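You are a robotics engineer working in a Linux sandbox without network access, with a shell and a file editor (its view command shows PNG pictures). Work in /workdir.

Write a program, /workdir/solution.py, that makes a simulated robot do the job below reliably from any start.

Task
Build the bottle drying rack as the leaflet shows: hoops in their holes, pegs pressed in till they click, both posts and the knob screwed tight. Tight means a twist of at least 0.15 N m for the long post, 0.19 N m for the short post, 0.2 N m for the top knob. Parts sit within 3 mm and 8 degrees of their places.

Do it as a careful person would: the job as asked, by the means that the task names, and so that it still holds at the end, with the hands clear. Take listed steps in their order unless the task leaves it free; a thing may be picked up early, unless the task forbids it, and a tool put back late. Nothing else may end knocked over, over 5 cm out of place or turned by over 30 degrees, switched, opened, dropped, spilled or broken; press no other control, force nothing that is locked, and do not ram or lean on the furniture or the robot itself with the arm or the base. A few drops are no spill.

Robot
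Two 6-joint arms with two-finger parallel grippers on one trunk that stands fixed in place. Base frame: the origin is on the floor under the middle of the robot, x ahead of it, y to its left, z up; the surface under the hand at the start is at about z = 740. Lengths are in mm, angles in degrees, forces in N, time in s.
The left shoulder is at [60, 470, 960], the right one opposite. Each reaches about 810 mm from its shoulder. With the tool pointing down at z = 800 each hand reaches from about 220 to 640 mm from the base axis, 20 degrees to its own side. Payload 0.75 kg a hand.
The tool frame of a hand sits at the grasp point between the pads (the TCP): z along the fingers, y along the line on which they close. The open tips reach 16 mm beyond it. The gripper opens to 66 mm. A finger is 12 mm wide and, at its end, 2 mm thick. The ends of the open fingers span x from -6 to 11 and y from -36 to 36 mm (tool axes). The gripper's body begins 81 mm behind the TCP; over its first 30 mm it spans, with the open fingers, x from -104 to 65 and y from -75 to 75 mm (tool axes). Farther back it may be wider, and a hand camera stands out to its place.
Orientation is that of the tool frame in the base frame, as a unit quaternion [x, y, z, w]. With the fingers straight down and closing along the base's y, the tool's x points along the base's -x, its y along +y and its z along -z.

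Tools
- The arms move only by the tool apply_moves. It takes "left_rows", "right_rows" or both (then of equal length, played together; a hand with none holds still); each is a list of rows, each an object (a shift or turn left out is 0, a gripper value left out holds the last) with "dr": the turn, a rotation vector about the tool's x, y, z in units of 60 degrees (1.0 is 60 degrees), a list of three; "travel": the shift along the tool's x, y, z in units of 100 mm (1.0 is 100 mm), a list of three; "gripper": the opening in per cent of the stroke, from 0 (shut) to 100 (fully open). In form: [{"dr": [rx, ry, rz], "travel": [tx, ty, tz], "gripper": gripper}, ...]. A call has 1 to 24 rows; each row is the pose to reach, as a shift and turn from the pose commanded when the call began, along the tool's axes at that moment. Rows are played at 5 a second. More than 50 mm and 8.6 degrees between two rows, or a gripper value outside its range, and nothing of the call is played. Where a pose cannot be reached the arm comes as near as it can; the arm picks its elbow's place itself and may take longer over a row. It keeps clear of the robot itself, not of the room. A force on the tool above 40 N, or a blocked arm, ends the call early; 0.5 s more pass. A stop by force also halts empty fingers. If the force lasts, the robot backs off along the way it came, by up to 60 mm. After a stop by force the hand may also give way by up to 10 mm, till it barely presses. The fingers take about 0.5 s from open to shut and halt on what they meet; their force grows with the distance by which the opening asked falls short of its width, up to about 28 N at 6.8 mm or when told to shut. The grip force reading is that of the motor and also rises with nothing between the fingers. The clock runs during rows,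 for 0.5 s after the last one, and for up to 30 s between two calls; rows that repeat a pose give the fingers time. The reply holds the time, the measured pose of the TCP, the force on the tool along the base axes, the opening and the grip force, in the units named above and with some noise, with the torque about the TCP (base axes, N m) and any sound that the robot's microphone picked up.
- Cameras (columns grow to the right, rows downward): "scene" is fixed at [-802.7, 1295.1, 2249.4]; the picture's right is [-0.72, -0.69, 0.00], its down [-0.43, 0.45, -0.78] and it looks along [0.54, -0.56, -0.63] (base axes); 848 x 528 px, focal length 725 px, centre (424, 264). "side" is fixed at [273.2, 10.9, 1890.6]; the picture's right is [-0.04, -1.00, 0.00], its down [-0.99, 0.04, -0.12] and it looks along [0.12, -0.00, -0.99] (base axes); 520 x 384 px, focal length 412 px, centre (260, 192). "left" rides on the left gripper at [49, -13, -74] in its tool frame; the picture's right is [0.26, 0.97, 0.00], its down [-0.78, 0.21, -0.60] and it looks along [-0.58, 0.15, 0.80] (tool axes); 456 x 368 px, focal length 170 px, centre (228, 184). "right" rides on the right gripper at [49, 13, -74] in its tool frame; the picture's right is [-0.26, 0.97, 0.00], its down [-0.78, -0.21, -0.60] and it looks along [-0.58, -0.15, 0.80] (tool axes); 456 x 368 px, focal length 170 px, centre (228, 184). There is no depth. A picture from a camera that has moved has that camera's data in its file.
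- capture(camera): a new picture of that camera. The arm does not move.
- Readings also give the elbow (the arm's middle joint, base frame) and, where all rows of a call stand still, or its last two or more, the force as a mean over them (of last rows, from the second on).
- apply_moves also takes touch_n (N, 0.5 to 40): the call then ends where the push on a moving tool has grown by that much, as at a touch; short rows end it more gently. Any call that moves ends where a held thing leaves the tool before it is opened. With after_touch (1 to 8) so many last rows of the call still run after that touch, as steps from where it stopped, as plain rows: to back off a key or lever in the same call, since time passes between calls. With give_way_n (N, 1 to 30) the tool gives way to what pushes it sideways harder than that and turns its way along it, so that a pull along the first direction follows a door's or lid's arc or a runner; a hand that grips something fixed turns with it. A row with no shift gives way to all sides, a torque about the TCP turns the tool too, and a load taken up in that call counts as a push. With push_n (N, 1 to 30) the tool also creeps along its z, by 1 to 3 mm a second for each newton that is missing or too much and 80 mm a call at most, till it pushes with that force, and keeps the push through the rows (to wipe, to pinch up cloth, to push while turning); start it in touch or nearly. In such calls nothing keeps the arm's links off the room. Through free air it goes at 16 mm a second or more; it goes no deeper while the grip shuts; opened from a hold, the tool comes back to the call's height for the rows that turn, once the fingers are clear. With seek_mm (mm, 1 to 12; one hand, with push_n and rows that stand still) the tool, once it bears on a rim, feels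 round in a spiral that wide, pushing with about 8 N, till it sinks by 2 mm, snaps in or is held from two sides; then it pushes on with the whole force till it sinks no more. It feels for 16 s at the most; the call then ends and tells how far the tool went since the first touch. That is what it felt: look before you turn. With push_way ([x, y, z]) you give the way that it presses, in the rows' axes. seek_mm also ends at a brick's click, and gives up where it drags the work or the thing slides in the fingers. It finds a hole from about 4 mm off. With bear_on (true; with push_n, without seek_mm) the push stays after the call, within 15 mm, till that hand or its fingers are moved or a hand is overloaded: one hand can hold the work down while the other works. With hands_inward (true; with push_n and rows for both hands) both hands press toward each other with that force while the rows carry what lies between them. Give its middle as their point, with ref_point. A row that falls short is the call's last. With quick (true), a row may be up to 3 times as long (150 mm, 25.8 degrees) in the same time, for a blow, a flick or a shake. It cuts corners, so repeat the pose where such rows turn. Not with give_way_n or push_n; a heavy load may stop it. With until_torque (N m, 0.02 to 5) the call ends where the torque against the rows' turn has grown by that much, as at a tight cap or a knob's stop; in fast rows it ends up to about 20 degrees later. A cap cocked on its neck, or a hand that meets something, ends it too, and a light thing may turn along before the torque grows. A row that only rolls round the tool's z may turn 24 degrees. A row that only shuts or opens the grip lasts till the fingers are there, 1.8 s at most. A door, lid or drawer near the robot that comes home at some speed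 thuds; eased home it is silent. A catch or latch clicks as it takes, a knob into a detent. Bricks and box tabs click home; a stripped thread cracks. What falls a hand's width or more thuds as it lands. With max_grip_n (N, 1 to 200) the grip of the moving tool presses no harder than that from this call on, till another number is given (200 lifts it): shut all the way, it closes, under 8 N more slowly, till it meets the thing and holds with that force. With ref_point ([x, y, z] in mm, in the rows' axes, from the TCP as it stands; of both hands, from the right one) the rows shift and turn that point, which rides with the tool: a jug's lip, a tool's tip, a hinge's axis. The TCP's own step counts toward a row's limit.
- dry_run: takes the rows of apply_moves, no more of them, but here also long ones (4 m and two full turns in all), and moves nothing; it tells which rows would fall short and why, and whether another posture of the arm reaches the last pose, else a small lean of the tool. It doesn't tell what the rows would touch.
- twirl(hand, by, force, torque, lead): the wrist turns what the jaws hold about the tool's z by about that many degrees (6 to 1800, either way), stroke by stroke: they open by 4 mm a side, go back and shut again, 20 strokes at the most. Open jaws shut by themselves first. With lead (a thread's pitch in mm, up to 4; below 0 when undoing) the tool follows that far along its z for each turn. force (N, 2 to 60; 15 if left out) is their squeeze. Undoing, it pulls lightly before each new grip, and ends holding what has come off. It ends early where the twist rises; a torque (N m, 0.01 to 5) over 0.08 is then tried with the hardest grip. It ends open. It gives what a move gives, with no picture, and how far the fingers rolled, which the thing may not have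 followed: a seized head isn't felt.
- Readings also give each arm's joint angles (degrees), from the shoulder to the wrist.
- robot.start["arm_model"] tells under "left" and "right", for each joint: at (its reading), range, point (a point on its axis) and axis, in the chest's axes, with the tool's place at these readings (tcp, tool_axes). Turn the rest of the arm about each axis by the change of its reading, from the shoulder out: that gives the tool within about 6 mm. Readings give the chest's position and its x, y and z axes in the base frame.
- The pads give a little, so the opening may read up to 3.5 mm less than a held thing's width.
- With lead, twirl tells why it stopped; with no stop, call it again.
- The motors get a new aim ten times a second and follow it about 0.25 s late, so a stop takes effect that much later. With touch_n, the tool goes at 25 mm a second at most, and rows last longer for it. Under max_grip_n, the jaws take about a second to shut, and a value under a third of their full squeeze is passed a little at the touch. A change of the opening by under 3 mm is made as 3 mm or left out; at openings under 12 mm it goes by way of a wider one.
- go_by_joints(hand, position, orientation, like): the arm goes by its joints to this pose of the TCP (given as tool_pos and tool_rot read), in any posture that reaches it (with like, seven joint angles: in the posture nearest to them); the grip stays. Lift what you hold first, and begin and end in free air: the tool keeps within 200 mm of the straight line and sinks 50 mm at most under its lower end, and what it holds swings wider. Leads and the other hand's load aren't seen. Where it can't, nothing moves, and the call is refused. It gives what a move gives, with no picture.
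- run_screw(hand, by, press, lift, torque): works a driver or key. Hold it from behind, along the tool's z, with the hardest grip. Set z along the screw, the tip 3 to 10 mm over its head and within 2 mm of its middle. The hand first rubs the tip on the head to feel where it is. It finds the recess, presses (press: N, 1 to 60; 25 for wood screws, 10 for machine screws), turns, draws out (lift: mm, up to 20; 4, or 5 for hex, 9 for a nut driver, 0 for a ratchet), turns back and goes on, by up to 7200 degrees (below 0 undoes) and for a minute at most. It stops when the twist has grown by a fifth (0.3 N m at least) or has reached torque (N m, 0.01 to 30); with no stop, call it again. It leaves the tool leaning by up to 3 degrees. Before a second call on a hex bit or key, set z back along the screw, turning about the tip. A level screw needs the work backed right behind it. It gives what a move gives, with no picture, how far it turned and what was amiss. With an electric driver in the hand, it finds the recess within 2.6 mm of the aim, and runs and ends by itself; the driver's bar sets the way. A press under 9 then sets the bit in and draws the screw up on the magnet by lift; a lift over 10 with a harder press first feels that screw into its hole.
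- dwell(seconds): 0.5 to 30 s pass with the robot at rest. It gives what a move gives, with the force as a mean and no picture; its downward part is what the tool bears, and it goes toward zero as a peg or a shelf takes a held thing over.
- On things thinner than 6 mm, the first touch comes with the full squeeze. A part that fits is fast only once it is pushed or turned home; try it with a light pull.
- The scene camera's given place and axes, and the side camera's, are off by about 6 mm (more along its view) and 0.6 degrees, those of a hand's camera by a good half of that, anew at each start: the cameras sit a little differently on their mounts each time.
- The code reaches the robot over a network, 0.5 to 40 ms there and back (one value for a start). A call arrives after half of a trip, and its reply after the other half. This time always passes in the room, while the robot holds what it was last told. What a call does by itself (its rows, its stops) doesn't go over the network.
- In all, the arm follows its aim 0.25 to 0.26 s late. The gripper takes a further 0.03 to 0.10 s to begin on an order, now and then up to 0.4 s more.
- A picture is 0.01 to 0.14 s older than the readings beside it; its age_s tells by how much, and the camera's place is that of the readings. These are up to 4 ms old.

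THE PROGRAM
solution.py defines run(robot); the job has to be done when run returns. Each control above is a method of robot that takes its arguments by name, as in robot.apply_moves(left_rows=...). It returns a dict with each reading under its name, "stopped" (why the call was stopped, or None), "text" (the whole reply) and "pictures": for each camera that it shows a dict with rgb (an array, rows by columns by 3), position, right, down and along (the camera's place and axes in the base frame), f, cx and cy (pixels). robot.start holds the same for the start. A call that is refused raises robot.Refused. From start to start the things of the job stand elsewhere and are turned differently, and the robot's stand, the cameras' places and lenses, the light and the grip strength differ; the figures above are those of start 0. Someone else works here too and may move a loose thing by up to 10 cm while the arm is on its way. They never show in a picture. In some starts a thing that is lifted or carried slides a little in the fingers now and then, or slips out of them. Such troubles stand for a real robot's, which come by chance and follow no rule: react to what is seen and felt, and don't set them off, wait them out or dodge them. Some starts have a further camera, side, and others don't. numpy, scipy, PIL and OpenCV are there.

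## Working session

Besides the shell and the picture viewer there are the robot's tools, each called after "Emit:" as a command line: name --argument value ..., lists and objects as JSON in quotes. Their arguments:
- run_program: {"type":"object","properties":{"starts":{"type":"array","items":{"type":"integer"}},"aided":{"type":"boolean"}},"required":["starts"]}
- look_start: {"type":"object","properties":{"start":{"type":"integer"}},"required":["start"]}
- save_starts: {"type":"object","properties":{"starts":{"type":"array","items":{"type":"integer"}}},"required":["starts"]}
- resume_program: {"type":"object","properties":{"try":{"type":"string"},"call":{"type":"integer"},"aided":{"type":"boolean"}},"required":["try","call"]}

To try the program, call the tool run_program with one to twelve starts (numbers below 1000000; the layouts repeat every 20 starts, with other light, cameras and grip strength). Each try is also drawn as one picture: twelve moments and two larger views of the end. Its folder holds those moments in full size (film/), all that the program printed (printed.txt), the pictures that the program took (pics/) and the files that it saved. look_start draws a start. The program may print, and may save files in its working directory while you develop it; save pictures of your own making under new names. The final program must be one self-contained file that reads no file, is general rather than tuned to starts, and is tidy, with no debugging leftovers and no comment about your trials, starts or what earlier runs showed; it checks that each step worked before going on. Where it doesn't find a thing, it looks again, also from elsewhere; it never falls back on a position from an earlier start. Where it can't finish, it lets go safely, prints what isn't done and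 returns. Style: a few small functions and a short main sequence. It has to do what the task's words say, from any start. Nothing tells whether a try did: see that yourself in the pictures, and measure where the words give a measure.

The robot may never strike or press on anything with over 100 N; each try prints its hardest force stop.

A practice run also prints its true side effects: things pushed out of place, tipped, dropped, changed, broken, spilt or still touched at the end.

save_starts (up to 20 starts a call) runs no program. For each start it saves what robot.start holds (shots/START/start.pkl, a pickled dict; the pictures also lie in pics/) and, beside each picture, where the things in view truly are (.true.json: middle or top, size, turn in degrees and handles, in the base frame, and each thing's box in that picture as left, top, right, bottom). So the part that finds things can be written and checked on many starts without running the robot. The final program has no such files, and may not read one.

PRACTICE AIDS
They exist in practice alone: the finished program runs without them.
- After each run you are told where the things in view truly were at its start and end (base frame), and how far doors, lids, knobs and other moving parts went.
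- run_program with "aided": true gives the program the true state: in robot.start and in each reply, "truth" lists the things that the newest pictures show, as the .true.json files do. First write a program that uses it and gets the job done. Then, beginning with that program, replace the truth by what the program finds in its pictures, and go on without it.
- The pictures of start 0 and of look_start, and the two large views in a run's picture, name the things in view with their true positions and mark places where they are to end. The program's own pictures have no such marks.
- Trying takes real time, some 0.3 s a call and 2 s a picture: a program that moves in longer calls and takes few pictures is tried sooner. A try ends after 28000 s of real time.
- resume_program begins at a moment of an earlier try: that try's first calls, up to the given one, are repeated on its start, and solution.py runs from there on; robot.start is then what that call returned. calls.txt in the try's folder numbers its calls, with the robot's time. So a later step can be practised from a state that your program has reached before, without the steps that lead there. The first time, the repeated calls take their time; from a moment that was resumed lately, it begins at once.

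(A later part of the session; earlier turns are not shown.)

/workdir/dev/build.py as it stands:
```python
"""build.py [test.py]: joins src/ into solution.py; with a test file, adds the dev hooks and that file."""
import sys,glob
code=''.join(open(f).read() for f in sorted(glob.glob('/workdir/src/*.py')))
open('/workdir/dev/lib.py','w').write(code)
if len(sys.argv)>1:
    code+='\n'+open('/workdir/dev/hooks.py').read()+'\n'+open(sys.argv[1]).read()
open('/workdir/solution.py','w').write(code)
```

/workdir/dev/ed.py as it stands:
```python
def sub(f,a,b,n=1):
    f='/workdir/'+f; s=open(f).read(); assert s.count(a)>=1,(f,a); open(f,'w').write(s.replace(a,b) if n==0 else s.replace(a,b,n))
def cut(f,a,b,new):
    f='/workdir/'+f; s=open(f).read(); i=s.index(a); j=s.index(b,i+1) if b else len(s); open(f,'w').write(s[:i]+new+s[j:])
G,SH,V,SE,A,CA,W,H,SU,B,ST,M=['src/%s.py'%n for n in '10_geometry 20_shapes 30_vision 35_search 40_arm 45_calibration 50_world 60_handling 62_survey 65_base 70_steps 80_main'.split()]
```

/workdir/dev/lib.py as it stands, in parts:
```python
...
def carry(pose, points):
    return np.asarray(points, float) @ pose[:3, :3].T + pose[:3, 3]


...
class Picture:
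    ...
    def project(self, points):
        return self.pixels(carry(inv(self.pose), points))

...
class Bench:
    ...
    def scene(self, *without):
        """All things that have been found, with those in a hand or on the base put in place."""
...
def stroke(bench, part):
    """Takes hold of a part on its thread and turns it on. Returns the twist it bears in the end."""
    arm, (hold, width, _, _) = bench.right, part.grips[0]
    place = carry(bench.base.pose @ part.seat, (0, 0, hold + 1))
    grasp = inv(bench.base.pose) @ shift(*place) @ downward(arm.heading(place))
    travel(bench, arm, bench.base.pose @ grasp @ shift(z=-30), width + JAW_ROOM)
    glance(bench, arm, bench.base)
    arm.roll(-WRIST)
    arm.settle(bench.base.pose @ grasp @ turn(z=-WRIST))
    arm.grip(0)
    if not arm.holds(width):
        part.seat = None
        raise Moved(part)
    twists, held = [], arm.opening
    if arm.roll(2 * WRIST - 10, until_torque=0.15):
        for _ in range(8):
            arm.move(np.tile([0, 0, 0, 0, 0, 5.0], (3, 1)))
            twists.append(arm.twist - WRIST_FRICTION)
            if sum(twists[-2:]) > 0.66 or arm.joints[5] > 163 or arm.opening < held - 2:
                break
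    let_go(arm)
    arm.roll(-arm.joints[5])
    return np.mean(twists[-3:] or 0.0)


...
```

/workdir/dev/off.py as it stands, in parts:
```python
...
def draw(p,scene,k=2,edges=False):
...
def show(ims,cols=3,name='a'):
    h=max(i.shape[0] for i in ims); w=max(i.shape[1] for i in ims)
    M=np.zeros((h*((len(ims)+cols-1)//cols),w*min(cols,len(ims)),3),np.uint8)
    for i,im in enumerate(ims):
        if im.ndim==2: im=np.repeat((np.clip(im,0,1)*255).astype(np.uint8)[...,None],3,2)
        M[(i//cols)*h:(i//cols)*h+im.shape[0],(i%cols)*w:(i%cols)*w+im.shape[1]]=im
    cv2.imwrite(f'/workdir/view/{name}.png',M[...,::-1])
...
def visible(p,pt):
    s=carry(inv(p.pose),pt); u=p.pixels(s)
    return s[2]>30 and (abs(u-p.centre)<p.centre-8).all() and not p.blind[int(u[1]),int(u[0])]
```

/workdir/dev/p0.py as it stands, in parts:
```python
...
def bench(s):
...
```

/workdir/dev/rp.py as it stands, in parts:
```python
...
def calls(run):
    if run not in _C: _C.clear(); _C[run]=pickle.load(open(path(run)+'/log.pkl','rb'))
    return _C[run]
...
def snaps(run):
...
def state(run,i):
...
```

Emit:
run_program --starts '[273,265,260,281,283,286,290,295]' --aided true

```text
start 273: the program ran to its end; ended at 934 s after 500 calls; force stops 0; side effects: none; picture: runs/029_start273/film.png
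truly, at the start (base frame, mm): rack base middle [390.0, -33.0, 755.0], turned -78.0 degrees; lid hoop middle [323.0, 378.0, 783.0], turned -89.0 degrees; lid hoop middle [324.0, 308.0, 783.0], turned -89.0 degrees; lid hoop middle [326.0, 238.0, 783.0], turned -89.0 degrees; yellow crown middle [390.0, -313.0, 761.0], turned 28.0 degrees; blue crown middle [355.0, -435.0, 761.0], turned -90.0 degrees; long green peg middle [488.0, 382.0, 817.0], turned -89.0 degrees; long green peg middle [489.0, 312.0, 817.0], turned -89.0 degrees; long green peg middle [491.0, 242.0, 817.0], turned -89.0 degrees; short orange peg middle [418.0, 380.0, 789.0], turned -89.0 degrees; short orange peg middle [419.0, 310.0, 789.0], turned -89.0 degrees; short orange peg middle [421.0, 240.0, 789.0], turned -89.0 degrees; long post middle [475.0, -295.0, 804.0], turned -90.0 degrees; short post middle [353.0, -567.0, 753.0], turned -6.0 degrees; top knob middle [475.0, -445.0, 761.0], turned -90.0 degrees; peg insert middle [394.0, 310.0, 749.0], turned -89.0 degrees
truly, at the end (base frame, mm): rack base middle [375.0, -21.0, 755.0], turned -124.0 degrees; lid hoop middle [303.0, -45.0, 795.0], turned -124.0 degrees; lid hoop middle [280.0, -78.0, 795.0], turned -124.0 degrees; lid hoop middle [258.0, -111.0, 795.0], turned 56.0 degrees; yellow crown middle [390.0, -313.0, 761.0], turned 28.0 degrees; blue crown middle [355.0, -435.0, 761.0], turned -90.0 degrees; long green peg middle [498.0, 71.0, 829.0], turned -124.0 degrees; long green peg middle [461.0, 17.0, 829.0], turned -121.0 degrees; long green peg middle [424.0, -36.0, 829.0], turned -125.0 degrees; short orange peg middle [419.0, 124.0, 802.0], turned -133.0 degrees; short orange peg middle [383.0, 70.0, 801.0],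 turned -111.0 degrees; short orange peg middle [347.0, 16.0, 802.0], turned -14.0 degrees; long post middle [373.0, -62.0, 770.0], turned -9.0 degrees; short post middle [353.0, -567.0, 753.0], turned -6.0 degrees; top knob middle [475.0, -445.0, 761.0], turned -90.0 degrees; tree insert middle [390.0, -370.0, 744.0], turned -90.0 degrees
press_peg: dropped
screw_on: dropped
screw_on: no long post is to be seen
screw_on: no long post is to be seen
screw_on: no long post is to be seen
screw_on: no long post is to be seen
Not done: screw_on failed 5 times. Not in place: [yellow crown, blue crown, top knob, long post, short post]

start 265: the program ran to its end; ended at 950 s after 559 calls; force stops 0; side effects: none; picture: runs/029_start265/film.png
truly, at the start (base frame, mm): rack base middle [464.0, -21.0, 755.0], turned -179.0 degrees; lid hoop middle [368.0, 347.0, 783.0], turned -103.0 degrees; lid hoop middle [352.0, 279.0, 783.0], turned -103.0 degrees; lid hoop middle [336.0, 210.0, 783.0], turned -103.0 degrees; yellow crown middle [404.0, -351.0, 761.0], turned -16.0 degrees; blue crown middle [449.0, -476.0, 761.0], turned 140.0 degrees; long green peg middle [528.0, 310.0, 817.0], turned -103.0 degrees; long green peg middle [513.0, 242.0, 817.0], turned -103.0 degrees; long green peg middle [497.0, 173.0, 817.0], turned -103.0 degrees; short orange peg middle [460.0, 326.0, 789.0], turned -103.0 degrees; short orange peg middle [444.0, 257.0, 789.0], turned -103.0 degrees; short orange peg middle [429.0, 189.0, 789.0], turned -103.0 degrees; long post middle [525.0, -345.0, 804.0], turned -90.0 degrees; short post middle [455.0, -615.0, 753.0], turned 123.0 degrees; top knob middle [610.0, -242.0, 756.0], turned -56.0 degrees; peg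 insert middle [420.0, 263.0, 749.0], turned -103.0 degrees
truly, at the end (base frame, mm): rack base middle [378.0, -48.0, 755.0], turned -105.0 degrees; lid hoop middle [298.0, -172.0, 795.0], turned -104.0 degrees; lid hoop middle [308.0, -133.0, 795.0], turned -104.0 degrees; lid hoop middle [318.0, -95.0, 795.0], turned -104.0 degrees; yellow crown middle [404.0, -351.0, 761.0], turned -16.0 degrees; blue crown middle [449.0, -476.0, 761.0], turned 140.0 degrees; long green peg middle [464.0, 80.0, 829.0], turned -122.0 degrees; long green peg middle [448.0, 16.0, 829.0], turned -129.0 degrees; long green peg middle [431.0, -47.0, 829.0], turned -136.0 degrees; short orange peg middle [371.0, 104.0, 802.0], turned -145.0 degrees; short orange peg middle [355.0, 41.0, 802.0], turned -136.0 degrees; short orange peg middle [338.0, -22.0, 802.0], turned -132.0 degrees; long post middle [390.0, -160.0, 821.0], turned 146.0 degrees; short post middle [455.0, -615.0, 753.0], turned 123.0 degrees; top knob middle [583.0, -585.0, 756.0], turned -112.0 degrees; tree insert middle [440.0, -420.0, 744.0], turned -90.0 degrees
set_hoop: dropped
press_peg: dropped
screw_on: too many values to unpack (expected 4)
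screw_on: too many values to unpack (expected 4)
screw_on: too many values to unpack (expected 4)
screw_on: too many values to unpack (expected 4)
screw_on: too many values to unpack (expected 4)
Not done: screw_on failed 5 times. Not in place: [yellow crown, blue crown, top knob, short post]

start 260: the program ran to its end; ended at 939 s after 539 calls; force stops 0; side effects: none; picture: runs/029_start260/film.png
truly, at the start (base frame, mm): rack base middle [428.0, 7.0, 755.0], turned -84.0 degrees; lid hoop middle [379.0, 458.0, 783.0], turned -109.0 degrees; lid hoop middle [356.0, 392.0, 783.0], turned -109.0 degrees; lid hoop middle [334.0, 326.0, 783.0], turned -109.0 degrees; yellow crown middle [385.0, -275.0, 761.0], turned -90.0 degrees; blue crown middle [417.0, -370.0, 761.0], turned 78.0 degrees; long green peg middle [535.0, 405.0, 817.0], turned -109.0 degrees; long green peg middle [512.0, 339.0, 817.0], turned -109.0 degrees; long green peg middle [490.0, 272.0, 817.0], turned -109.0 degrees; short orange peg middle [469.0, 428.0, 789.0], turned -109.0 degrees; short orange peg middle [446.0, 361.0, 789.0], turned -109.0 degrees; short orange peg middle [423.0, 295.0, 789.0], turned -109.0 degrees; long post middle [525.0, -245.0, 804.0], turned -90.0 degrees; short post middle [363.0, -500.0, 753.0], turned 149.0 degrees; top knob middle [465.0, -241.0, 761.0], turned 119.0 degrees; peg insert middle [423.0, 369.0, 749.0], turned -109.0 degrees
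truly, at the end (base frame, mm): rack base middle [416.0, 20.0, 755.0], turned -120.0 degrees; lid hoop middle [307.0, -78.0, 795.0], turned 60.0 degrees; lid hoop middle [346.0, -9.0, 795.0], turned -120.0 degrees; lid hoop middle [326.0, -44.0, 795.0], turned -120.0 degrees; yellow crown middle [385.0, -275.0, 761.0], turned -90.0 degrees; blue crown middle [417.0, -370.0, 761.0], turned 78.0 degrees; long green peg middle [468.0, 8.0, 829.0], turned -140.0 degrees; long green peg middle [532.0, 122.0, 829.0], turned -131.0 degrees; long green peg middle [500.0, 65.0, 829.0], turned -120.0 degrees; short orange peg middle [385.0, 56.0, 801.0], turned -157.0 degrees; short orange peg middle [448.0, 169.0, 802.0], turned -136.0 degrees; short orange peg middle [416.0, 112.0, 802.0], turned -121.0 degrees; long post middle [399.0, -91.0, 821.0], turned 136.0 degrees; short post middle [363.0, -500.0, 753.0], turned 149.0 degrees; top knob middle [465.0, -241.0, 761.0], turned 119.0 degrees; peg insert middle [422.0, 366.0, 749.0], turned -109.0 degrees
set_hoop: dropped
set_hoop: the hoop does not sit in its place
screw_on: too many values to unpack (expected 4)
screw_on: too many values to unpack (expected 4)
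screw_on: too many values to unpack (expected 4)
screw_on: too many values to unpack (expected 4)
screw_on: too many values to unpack (expected 4)
Not done: screw_on failed 5 times. Not in place: [yellow crown, blue crown, top knob, short post]

start 281: the program ran to its end; ended at 901 s after 529 calls; force stops 0; side effects: none; picture: runs/029_start281/film.png
truly, at the start (base frame, mm): rack base middle [565.0, 74.0, 755.0], turned -99.0 degrees; lid hoop middle [409.0, 486.0, 783.0], turned -85.0 degrees; lid hoop middle [415.0, 416.0, 783.0], turned -85.0 degrees; lid hoop middle [421.0, 347.0, 783.0], turned -85.0 degrees; yellow crown middle [467.0, -219.0, 761.0], turned 97.0 degrees; blue crown middle [455.0, -335.0, 761.0], turned -90.0 degrees; long green peg middle [574.0, 500.0, 817.0], turned -85.0 degrees; long green peg middle [579.0, 430.0, 817.0], turned -85.0 degrees; long green peg middle [585.0, 361.0, 817.0], turned -85.0 degrees; short orange peg middle [504.0, 494.0, 789.0], turned -85.0 degrees; short orange peg middle [510.0, 424.0, 789.0], turned -85.0 degrees; short orange peg middle [516.0, 355.0, 789.0], turned -85.0 degrees; long post middle [575.0, -195.0, 804.0], turned -90.0 degrees; short post middle [461.0, -446.0, 753.0], turned 126.0 degrees; top knob middle [536.0, -416.0, 756.0], turned -44.0 degrees; peg insert middle [485.0, 422.0, 749.0], turned -85.0 degrees
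truly, at the end (base frame, mm): rack base middle [399.0, 47.0, 755.0], turned -96.0 degrees; lid hoop middle [346.0, -8.0, 795.0], turned -96.0 degrees; lid hoop middle [342.0, -48.0, 795.0], turned -96.0 degrees; lid hoop middle [338.0, -88.0, 795.0], turned -96.0 degrees; yellow crown middle [467.0, -219.0, 761.0], turned 97.0 degrees; blue crown middle [455.0, -335.0, 761.0], turned -90.0 degrees; long green peg middle [462.0, 186.0, 829.0], turned -87.0 degrees; long green peg middle [457.0, 121.0, 829.0], turned -144.0 degrees; long green peg middle [449.0, 56.0, 829.0], turned 7.0 degrees; short orange peg middle [362.0, 131.0, 801.0], turned -129.0 degrees; short orange peg middle [356.0, 67.0, 802.0], turned -126.0 degrees; long post middle [428.0, -62.0, 821.0], turned 138.0 degrees; short post middle [461.0, -446.0, 753.0], turned 126.0 degrees; top knob middle [536.0, -416.0, 756.0], turned -44.0 degrees; peg insert middle [479.0, 422.0, 749.0], turned -86.0 degrees; tree insert middle [490.0, -270.0, 744.0], turned -90.0 degrees
press_peg: dropped
screw_on: too many values to unpack (expected 4)
screw_on: too many values to unpack (expected 4)
screw_on: too many values to unpack (expected 4)
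screw_on: too many values to unpack (expected 4)
screw_on: too many values to unpack (expected 4)
Not done: screw_on failed 5 times. Not in place: [yellow crown, blue crown, top knob, short post]

start 283: the program ran to its end; ended at 1098 s after 599 calls; force stops 0; side effects: none; picture: runs/029_start283/film.png
truly, at the start (base frame, mm): rack base middle [498.0, -58.0, 755.0], turned 92.0 degrees; lid hoop middle [343.0, 339.0, 783.0], turned -84.0 degrees; lid hoop middle [350.0, 269.0, 783.0], turned -84.0 degrees; lid hoop middle [358.0, 199.0, 783.0], turned -84.0 degrees; yellow crown middle [392.0, -361.0, 761.0], turned -43.0 degrees; blue crown middle [405.0, -485.0, 761.0], turned -90.0 degrees; long green peg middle [507.0, 357.0, 817.0], turned -84.0 degrees; long green peg middle [514.0, 288.0, 817.0], turned -84.0 degrees; long green peg middle [522.0, 218.0, 817.0], turned -84.0 degrees; short orange peg middle [437.0, 349.0, 789.0], turned -84.0 degrees; short orange peg middle [445.0, 280.0, 789.0], turned -84.0 degrees; short orange peg middle [453.0, 210.0, 789.0], turned -84.0 degrees; long post middle [525.0, -345.0, 804.0], turned -90.0 degrees; short post middle [326.0, -581.0, 753.0], turned -30.0 degrees; top knob middle [593.0, -282.0, 756.0], turned 116.0 degrees; peg insert middle [420.0, 277.0, 749.0], turned -84.0 degrees
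truly, at the end (base frame, mm): rack base middle [379.0, -47.0, 755.0], turned -100.0 degrees; lid hoop middle [309.0, -177.0, 795.0], turned 80.0 degrees; lid hoop middle [316.0, -138.0, 795.0], turned 80.0 degrees; lid hoop middle [323.0, -98.0, 795.0], turned 80.0 degrees; yellow crown middle [392.0, -361.0, 761.0], turned -43.0 degrees; blue crown middle [405.0, -485.0, 761.0], turned -90.0 degrees; long green peg middle [453.0, 86.0, 829.0], turned -134.0 degrees; long green peg middle [442.0, 22.0, 829.0], turned -130.0 degrees; long green peg middle [430.0, -41.0, 829.0], turned -141.0 degrees; short orange peg middle [359.0, 103.0, 801.0], turned -124.0 degrees; short orange peg middle [348.0, 39.0, 801.0], turned -104.0 degrees; short orange peg middle [337.0, -25.0, 801.0], turned -105.0 degrees; long post middle [418.0, -177.0, 816.0], turned 4.0 degrees; short post middle [534.0, -361.0, 784.0], turned -61.0 degrees; top knob middle [535.0, -480.0, 761.0], turned -26.0 degrees; tree insert middle [440.0, -420.0, 744.0], turned -90.0 degrees
press_peg: dropped
screw_on: dropped
screw_on: no long post is to be seen
screw_on: no long post is to be had
screw_on: the long post is not where it was seen
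screw_on: no long post is to be seen
Not done: screw_on failed 5 times. Not in place: [yellow crown, blue crown, top knob, long post, short post]

start 286: the program ran to its end; ended at 869 s after 509 calls; force stops 0; side effects: none; picture: runs/029_start286/film.png
truly, at the start (base frame, mm): rack base middle [458.0, -32.0, 755.0], turned -63.0 degrees; lid hoop middle [363.0, 388.0, 783.0], turned -87.0 degrees; lid hoop middle [366.0, 318.0, 783.0], turned -87.0 degrees; lid hoop middle [370.0, 248.0, 783.0], turned -87.0 degrees; yellow crown middle [383.0, -329.0, 761.0], turned -90.0 degrees; blue crown middle [403.0, -439.0, 761.0], turned -90.0 degrees; long green peg middle [527.0, 396.0, 817.0], turned -87.0 degrees; long green peg middle [531.0, 327.0, 817.0], turned -87.0 degrees; long green peg middle [535.0, 257.0, 817.0], turned -87.0 degrees; short orange peg middle [457.0, 393.0, 789.0], turned -87.0 degrees; short orange peg middle [461.0, 323.0, 789.0], turned -87.0 degrees; short orange peg middle [465.0, 253.0, 789.0], turned -87.0 degrees; long post middle [523.0, -299.0, 804.0], turned -90.0 degrees; short post middle [523.0, -374.0, 784.0], turned -90.0 degrees; top knob middle [523.0, -449.0, 761.0], turned -90.0 degrees; peg insert middle [436.0, 322.0, 749.0], turned -87.0 degrees
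truly, at the end (base frame, mm): rack base middle [431.0, 1.0, 755.0], turned -123.0 degrees; lid hoop middle [359.0, -24.0, 795.0], turned -123.0 degrees; lid hoop middle [337.0, -57.0, 795.0], turned -123.0 degrees; lid hoop middle [315.0, -91.0, 795.0], turned -123.0 degrees; yellow crown middle [383.0, -329.0, 761.0], turned -90.0 degrees; blue crown middle [403.0, -439.0, 761.0], turned -90.0 degrees; long green peg middle [552.0, 96.0, 829.0], turned -109.0 degrees; long green peg middle [516.0, 41.0, 829.0], turned -122.0 degrees; long green peg middle [480.0, -14.0, 829.0], turned -63.0 degrees; short orange peg middle [472.0, 147.0, 802.0], turned -106.0 degrees; short orange peg middle [437.0, 93.0, 801.0], turned -124.0 degrees; short orange peg middle [401.0, 38.0, 801.0], turned -105.0 degrees; long post middle [407.0, -109.0, 822.0], turned 151.0 degrees; short post middle [523.0, -374.0, 784.0], turned -90.0 degrees; top knob middle [523.0, -449.0, 761.0], turned -90.0 degrees; tree insert middle [438.0, -374.0, 744.0], turned -90.0 degrees
press_peg: dropped
screw_on: too many values to unpack (expected 4)
screw_on: too many values to unpack (expected 4)
screw_on: too many values to unpack (expected 4)
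screw_on: too many values to unpack (expected 4)
screw_on: too many values to unpack (expected 4)
Not done: screw_on failed 5 times. Not in place: [yellow crown, blue crown, top knob, short post]

start 290: the program ran to its end; ended at 1247 s after 703 calls; force stops 0; side effects: dr hoop2 on the floor; picture: runs/029_start290/film.png
truly, at the start (base frame, mm): rack base middle [434.0, -30.0, 755.0], turned -93.0 degrees; lid hoop middle [344.0, 426.0, 783.0], turned -106.0 degrees; lid hoop middle [324.0, 359.0, 783.0], turned -106.0 degrees; lid hoop middle [304.0, 292.0, 783.0], turned -106.0 degrees; yellow crown middle [342.0, -305.0, 761.0], turned -177.0 degrees; blue crown middle [384.0, -432.0, 761.0], turned 4.0 degrees; long green peg middle [502.0, 380.0, 817.0], turned -106.0 degrees; long green peg middle [482.0, 312.0, 817.0], turned -106.0 degrees; long green peg middle [463.0, 245.0, 817.0], turned -106.0 degrees; short orange peg middle [435.0, 399.0, 789.0], turned -106.0 degrees; short orange peg middle [415.0, 332.0, 789.0], turned -106.0 degrees; short orange peg middle [395.0, 265.0, 789.0], turned -106.0 degrees; long post middle [475.0, -295.0, 804.0], turned -90.0 degrees; short post middle [639.0, -252.0, 753.0], turned -125.0 degrees; top knob middle [425.0, -562.0, 756.0], turned 138.0 degrees; peg insert middle [391.0, 339.0, 749.0], turned -106.0 degrees
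truly, at the end (base frame, mm): rack base middle [361.0, 19.0, 755.0], turned -114.0 degrees; lid hoop middle [261.0, -90.0, 795.0], turned -114.0 degrees; lid hoop middle [277.0, -54.0, 795.0], turned -114.0 degrees; lid hoop middle [221.0, 478.0, 5.0], turned 90.0 degrees; yellow crown middle [342.0, -305.0, 761.0], turned -177.0 degrees; blue crown middle [384.0, -432.0, 761.0], turned 4.0 degrees; long green peg middle [439.0, 71.0, 829.0], turned -118.0 degrees; long green peg middle [465.0, 131.0, 829.0], turned -113.0 degrees; long green peg middle [413.0, 12.0, 829.0], turned -125.0 degrees; short orange peg middle [352.0, 110.0, 802.0], turned -145.0 degrees; short orange peg middle [379.0, 169.0, 801.0], turned -110.0 degrees; short orange peg middle [326.0, 51.0, 801.0], turned -117.0 degrees; long post middle [354.0, -93.0, 821.0], turned 146.0 degrees; short post middle [561.0, -369.0, 753.0], turned 131.0 degrees; top knob middle [425.0, -562.0, 756.0], turned 138.0 degrees; tree insert middle [390.0, -370.0, 744.0], turned -90.0 degrees
set_hoop: dropped
set_hoop: dropped
set_hoop: no hoop is to be seen
set_hoop: no hoop is to be seen
set_hoop: no hoop is to be seen
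set_hoop: no hoop is to be seen
set_hoop: no hoop is to be seen
straighten_hoops: no hoop is to be seen
straighten_hoops: no hoop is to be seen
straighten_hoops: no hoop is to be seen
straighten_hoops: no hoop is to be seen
straighten_hoops: no hoop is to be seen
screw_on: too many values to unpack (expected 4)
screw_on: too many values to unpack (expected 4)
screw_on: too many values to unpack (expected 4)
screw_on: too many values to unpack (expected 4)
screw_on: too many values to unpack (expected 4)
Not done: screw_on failed 5 times. Not in place: [hoop, yellow crown, blue crown, top knob, short post]

start 295: the program ran to its end; ended at 912 s after 516 calls; force stops 0; side effects: none; picture: runs/029_start295/film.png
truly, at the start (base frame, mm): rack base middle [419.0, 21.0, 755.0], turned -71.0 degrees; lid hoop middle [351.0, 426.0, 783.0], turned -88.0 degrees; lid hoop middle [353.0, 356.0, 783.0], turned -88.0 degrees; lid hoop middle [355.0, 286.0, 783.0], turned -88.0 degrees; yellow crown middle [385.0, -275.0, 761.0], turned -90.0 degrees; blue crown middle [452.0, -375.0, 761.0], turned -153.0 degrees; long green peg middle [516.0, 431.0, 817.0], turned -88.0 degrees; long green peg middle [518.0, 361.0, 817.0], turned -88.0 degrees; long green peg middle [520.0, 291.0, 817.0], turned -88.0 degrees; short orange peg middle [446.0, 429.0, 789.0], turned -88.0 degrees; short orange peg middle [448.0, 359.0, 789.0], turned -88.0 degrees; short orange peg middle [450.0, 289.0, 789.0], turned -88.0 degrees; long post middle [525.0, -245.0, 804.0], turned -90.0 degrees; short post middle [480.0, -250.0, 758.0], turned -138.0 degrees; top knob middle [361.0, -407.0, 761.0], turned -102.0 degrees; peg insert middle [423.0, 358.0,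 749.0], turned -88.0 degrees
truly, at the end (base frame, mm): rack base middle [395.0, 32.0, 755.0], turned -110.0 degrees; lid hoop middle [330.0, -9.0, 795.0], turned -110.0 degrees; lid hoop middle [317.0, -46.0, 795.0], turned -109.0 degrees; lid hoop middle [304.0, -84.0, 795.0], turned 70.0 degrees; yellow crown middle [385.0, -275.0, 761.0], turned -90.0 degrees; blue crown middle [452.0, -375.0, 761.0], turned -153.0 degrees; long green peg middle [490.0, 152.0, 829.0], turned -110.0 degrees; long green peg middle [468.0, 92.0, 829.0], turned -105.0 degrees; long green peg middle [447.0, 30.0, 829.0], turned -125.0 degrees; short orange peg middle [401.0, 184.0, 802.0], turned -139.0 degrees; short orange peg middle [379.0, 123.0, 801.0], turned -126.0 degrees; short orange peg middle [357.0, 62.0, 801.0], turned -129.0 degrees; long post middle [397.0, -80.0, 821.0], turned 178.0 degrees; short post middle [478.0, -248.0, 758.0], turned 132.0 degrees; top knob middle [361.0, -407.0, 761.0], turned -102.0 degrees; peg insert middle [417.0, 361.0, 749.0], turned -88.0 degrees
set_hoop: dropped
screw_on: dropped
screw_on: too many values to unpack (expected 4)
screw_on: too many values to unpack (expected 4)
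screw_on: too many values to unpack (expected 4)
screw_on: too many values to unpack (expected 4)
Not done: screw_on failed 5 times. Not in place: [yellow crown, blue crown, top knob, short post]
```

```bash
cd /workdir/dev; cat > e.py <<'E'
from ed import *
sub(ST,'''    arm, (hold, width, _, _) = bench.right, part.grips[0]
''','''    arm, hold, width = bench.right, part.grips[0].height, part.grips[0].width
''')
E
python3 e.py; cd ..; python3 dev/build.py dev/t0.py; for s in 273 283; do echo == $s; n=$(grep -n "SABOTAGE long" runs/029_start$s/log.txt | head -1 | cut -d: -f1); sed -n "$n,\$p" runs/029_start$s/log.txt | grep -E "SABOT|hunt|pick|glance|TROUBLE|locate_parts" | cut -c1-200 | sed 's/  */ /g' | head -20; done; n=$(grep -n "does not sit" runs/029_start260/log.txt | head -1 | cut -d: -f1); sed -n "$((n-14)),+16p" runs/029_start260/log.txt | sed 's/  */ /g' | cut -c1-170; cd dev; cat > x7.py <<'E'
from rp import *
ims=[]
for run,lo,hi,pt in (('029_start273',385,420,(373,-62,770)),('029_start283',480,520,(418,-177,816))):
    C=calls(run); S=snaps(run); best=[]
    for k in S:
        if lo<k<=hi:
            B,a,p=state(run,k)
            if visible(p,np.array(pt,float)): best.append((norm(carry(inv(p.pose),pt)),k))
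    for _,k in sorted(best)[:3]:
        B,a,p=state(run,k); im=draw(p,B.scene(B.posts[0])); u=(p.project(np.array(pt,float))*2).astype(int)
        im=cv2.getRectSubPix(im,(400,400),(float(u[0]),float(u[1]))); cv2.putText(im,str(k),(3,14),0,.5,(255,255,0),1); ims.append(im)
show(ims,3)
E
python3 x7.py
```

```text
== 273
 381 652 SABOTAGE long post [ 349. -132. 880.]
 383 655 TROUBLE in travel dropped
 416 710 hunt -> ('long post', '0.39', array([ 689., 216., 753., -167., 93.]), [([373.0, -62.0, 770.0], -9.0, 90)]) cpu16
 416 710 hunt -> ('long post', '0.39', array([ 689., 216., 753., -167., 93.]), [([373.0, -62.0, 770.0], -9.0, 90)]) cpu15
 416 710 locate_parts -> [('long post', None), ('short post', array([ 307., -568., 752., 167., 88.]))] base [ 375.7 -26. 739.5 -124.8 0.6] cpu35
 416 710 TROUBLE in start_thread no long post is to be seen
 444 785 hunt -> ('long post', '0.39', array([568., 182., 750., 14., 89.]), [([373.0, -62.0, 770.0], -9.0, 90)]) cpu15
 444 785 hunt -> ('long post', '0.39', array([568., 182., 750., 14., 89.]), [([373.0, -62.0, 770.0], -9.0, 90)]) cpu16
 444 785 locate_parts -> [('long post', None), ('short post', array([ 307., -568., 753., 150., 89.]))] base [ 375.7 -26.1 739.9 -124.8 0.7] cpu34
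 444 785 TROUBLE in start_thread no long post is to be seen
 472 860 hunt -> ('long post', '0.39', array([ 685., 214., 758., -153., 91.]), [([373.0, -62.0, 770.0], -9.0, 90)]) cpu15
 472 860 hunt -> ('long post', '0.39', array([ 685., 214., 758., -153., 91.]), [([373.0, -62.0, 770.0], -9.0, 90)]) cpu14
 472 860 locate_parts -> [('long post', None), ('short post', array([ 307., -567., 755., 28., 91.]))] base [ 375.8 -25.9 739.7 -124.8 0.6] cpu31
 472 860 TROUBLE in start_thread no long post is to be seen
 500 934 hunt -> ('long post', '0.41', array([437., 169., 755., -20., 89.]), [([373.0, -62.0, 770.0], -9.0, 90)]) cpu15
 500 934 hunt -> ('long post', '0.41', array([437., 169., 755., -20., 89.]), [([373.0, -62.0, 770.0], -9.0, 90)]) cpu15
 500 934 locate_parts -> [('long post', None), ('short post', array([ 307., -568., 753., 53., 90.]))] base [ 375.6 -26.1 739.6 -124.8 0.6] cpu33
 500 934 TROUBLE in start_thread no long post is to be seen
== 283
 455 764 SABOTAGE long post [ 415. -173. 874.]
 457 767 TROUBLE in travel dropped
 490 823 hunt -> ('long post', '0.38', array([773., 91., 740., 0., 0.]), [([418.0, -177.0, 816.0], 4.0, 0)]) cpu21
 490 823 hunt -> ('long post', '0.38', array([773., 91., 740., 0., 0.]), [([418.0, -177.0, 816.0], 4.0, 0)]) cpu19
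 490 823 locate_parts -> [('long post', None), ('short post', array([ 289., -559., 754., 109., 90.]))] base [375.4 -45.4 740.2 -99.9 0.2] cpu43
 490 823 TROUBLE in start_thread no long post is to be seen
 518 898 hunt -> ('long post', '0.43', array([540., 302., 759., -86., 93.]), [([418.0, -177.0, 816.0], 4.0, 0)]) cpu15
 518 898 hunt -> ('long post', '0.43', array([540., 302., 759., -86., 93.]), [([418.0, -177.0, 816.0], 4.0, 0)]) cpu15
 518 898 locate_parts -> [('long post', array([540., 302., 759., -86., 93.])), ('short post', array([ 290., -559., 756., -41., 89.]))] base [375.4 -45.6 740.3 -99.9 0.2] cpu34
 518 898 TROUBLE in start_thread no long post is to be had
 546 974 hunt -> ('long post', '0.48', array([ 255., -541., 754., 149., 87.]), [([418.0, -177.0, 816.0], 4.0, 0)]) cpu21
 546 974 hunt -> ('short post', '0.51', array([ 289., -561., 752., -32., 87.]), [([326.0, -581.0, 753.0], -30.0, 90)]) cpu21
 546 974 hunt -> ('long post', '0.48', array([ 255., -541., 754., 149., 87.]), [([418.0, -177.0, 816.0], 4.0, 0)]) cpu21
 546 974 hunt -> ('short post', '0.39', array([ 462., 115., 773., -170., 88.]), [([326.0, -581.0, 753.0], -30.0, 90)]) cpu22
 546 974 locate_parts -> [('long post', array([ 255., -541., 754., 149., 87.])), ('short post', None)] base [375.7 -45. 740. -99.8 0.2] cpu87
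 546 974 pick ('right', 'long post', array([ 255.1, -540.9, 754.2, -30.9, 87.4]), 'tilt 48', array([ 0., 0., 87.]))
 548 1008 glance long post 0.59/176 d[-1.1 2.9 -0.9 2.9]
 550 1010 glance long post 0.63/359 d[-0.3 0.5 2.2 2.5]
 556 1018 pick -> F [ 3.4 -2.1 -2.4] T 0.05 open 24.5 
 564 1037 pick ('right', 'long post', array([ 532.4, -358. , 741.2, 14.8, 0.4]), 'tilt 0', array([ 0., 0., 87.]))
 143 312 glance hoop 1.00/427 d[ 0. -0. -0.1 0.4]
 149 320 grip ('tips', array([744.3, 744.5]))
 151 323 pick -> F [ 2.6 1.5 -3.1] T 0.03 open 55.6 
 151 323 pecks hoop
 155 336 glance rack base 0.75/291 d[ 0.9 -0.5 0.3 0.1]
 155 336 check_grip -> ('hoop 0.91/219 d[-0.1 0.1 -0.3 0.4]', 'slid', array([-0.1, -0.1, -0.3]), '0') 
 157 338 glance rack base 0.75/311 d[ 0.1 -0.6 0.2 0.1]
 159 341 push foot [ 0.2 -0.6 14. ]
 160 342 push -> foot [-0.2 -0.2 4.2]F [-3.5 3.4 1.2] T 0.16 open 55.6 
 161 343 press -> 4 foot [-0.3 -0.2 0.5]F [ 1.5 -1.1 3.5] T 0.12 open 55.6 
 161 343 push foot [-0.3 -0.2 0.5]
 162 345 push -> foot [-0.2 -0.5 0.4]F [-3.6 5.7 8.8] T 0.12 open 55.6 
 166 348 glance rack base 0.78/345 d[0. 0.3 0.1 0.2]
 166 348 misfit -> ('hoop', np.float64(140.0), (array([ 0. , 0.6, 0.4, 0.6, -2. , -4.1]), 'mid -1.6'), '0.82/185', [0, 0, 0]) 
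 166 348 TROUBLE in set_hoop the hoop does not sit in its place
 166 348 recover 2
 199 405 locate_parts -> [('short post', array([ 408., -521., 753., -116., 90.]))] base [ 429.3 22.4 740.1 -119.1 0.2] cpu8
```

View /workdir/view/a.png

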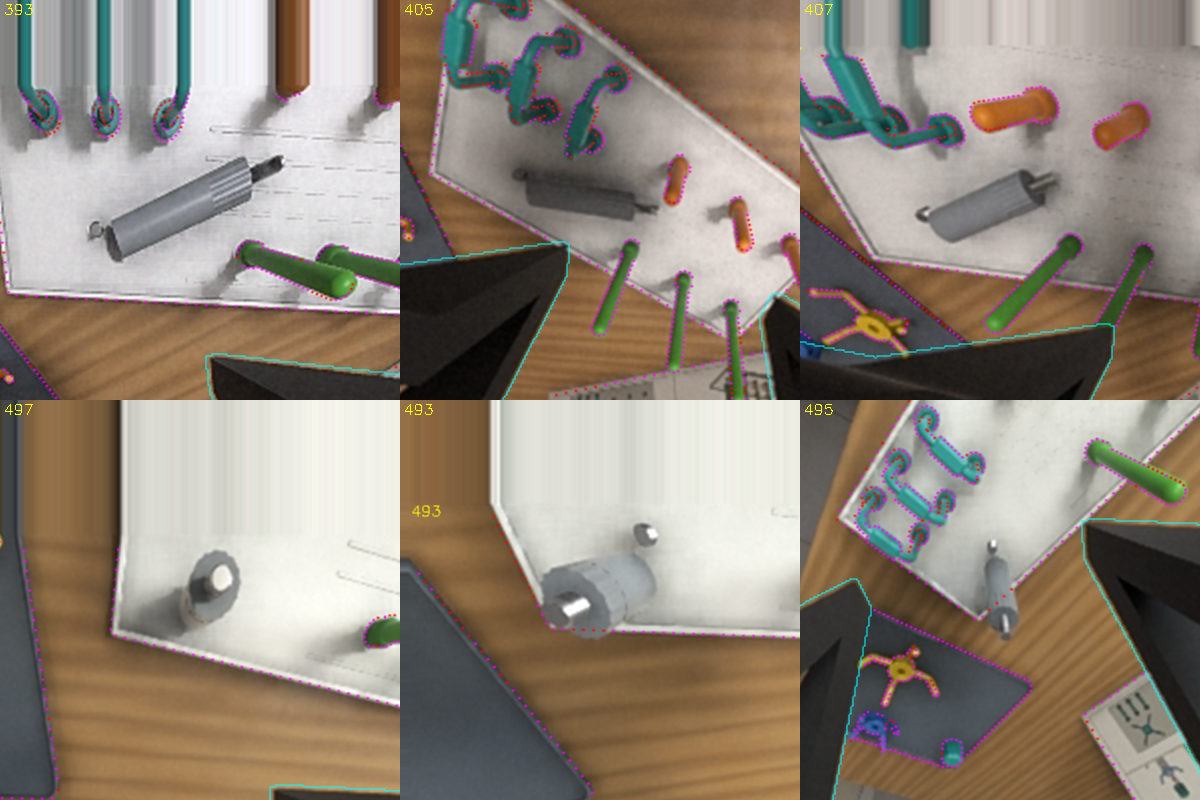

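```bash
cd /workdir && wc -l src/* && ls dev runs | head -120
```

```text
   93 src/10_geometry.py
  154 src/20_shapes.py
  224 src/30_vision.py
   69 src/35_search.py
  168 src/40_arm.py
   88 src/45_calibration.py
  175 src/50_world.py
  315 src/60_handling.py
   84 src/62_survey.py
  194 src/65_base.py
  274 src/70_steps.py
   81 src/80_main.py
 1919 total
dev:
armdata.pkl
build.py
cache
dims.py
ds.py
e.py
ed.py
g0.py
g1.py
g2.py
g3.py
g4.py
g5.py
g6.py
g7.py
g8.py
head0.py
hooks.py
k0.py
k1.py
k2.py
k3.py
k4.py
k5.py
lib.py
mk.py
mont.py
mounts.pkl
o1.py
o10.py
o11.py
o12.py
o13.py
o2.py
o3.py
o4.py
o5.py
o6.py
o7.py
o8.py
o9.py
off.py
p0.py
p1.py
p2.py
p2a.txt
p2b.txt
p2x.py
p2y.py
p2z.py
p3.py
p3a.txt
p3b.txt
p3x.py
p4.py
p4x.py
p4y.py
p5.py
pk.py
q.py
q1.py
q2.py
q3.py
q4.py
q5.py
rp.py
rs.py
s1.py
s2.py
s3.py
src_015
src_028
st.py
summ.py
sv.py
t.py
t0.py
t1.py
t2.py
t3.py
t4.py
t5.py
t_a1.py
t_e1.py
t_e2.py
t_e3.py
t_e4.py
t_k1.py
t_m1.py
t_m2.py
t_q.py
t_servo.py
t_servo2.py
t_survey.py
top.py
tq.py
v0.py
v1.py
v10.py
v11.py
v2.py
v3.py
v4.py
v5.py
v6.py
v7.py
v8.py
v9.py
w1.py
w2.py
w3.py
w4.py
w5.py
w6.py
w7.py
x1.py
x10.py
x2.py
x3.py
```

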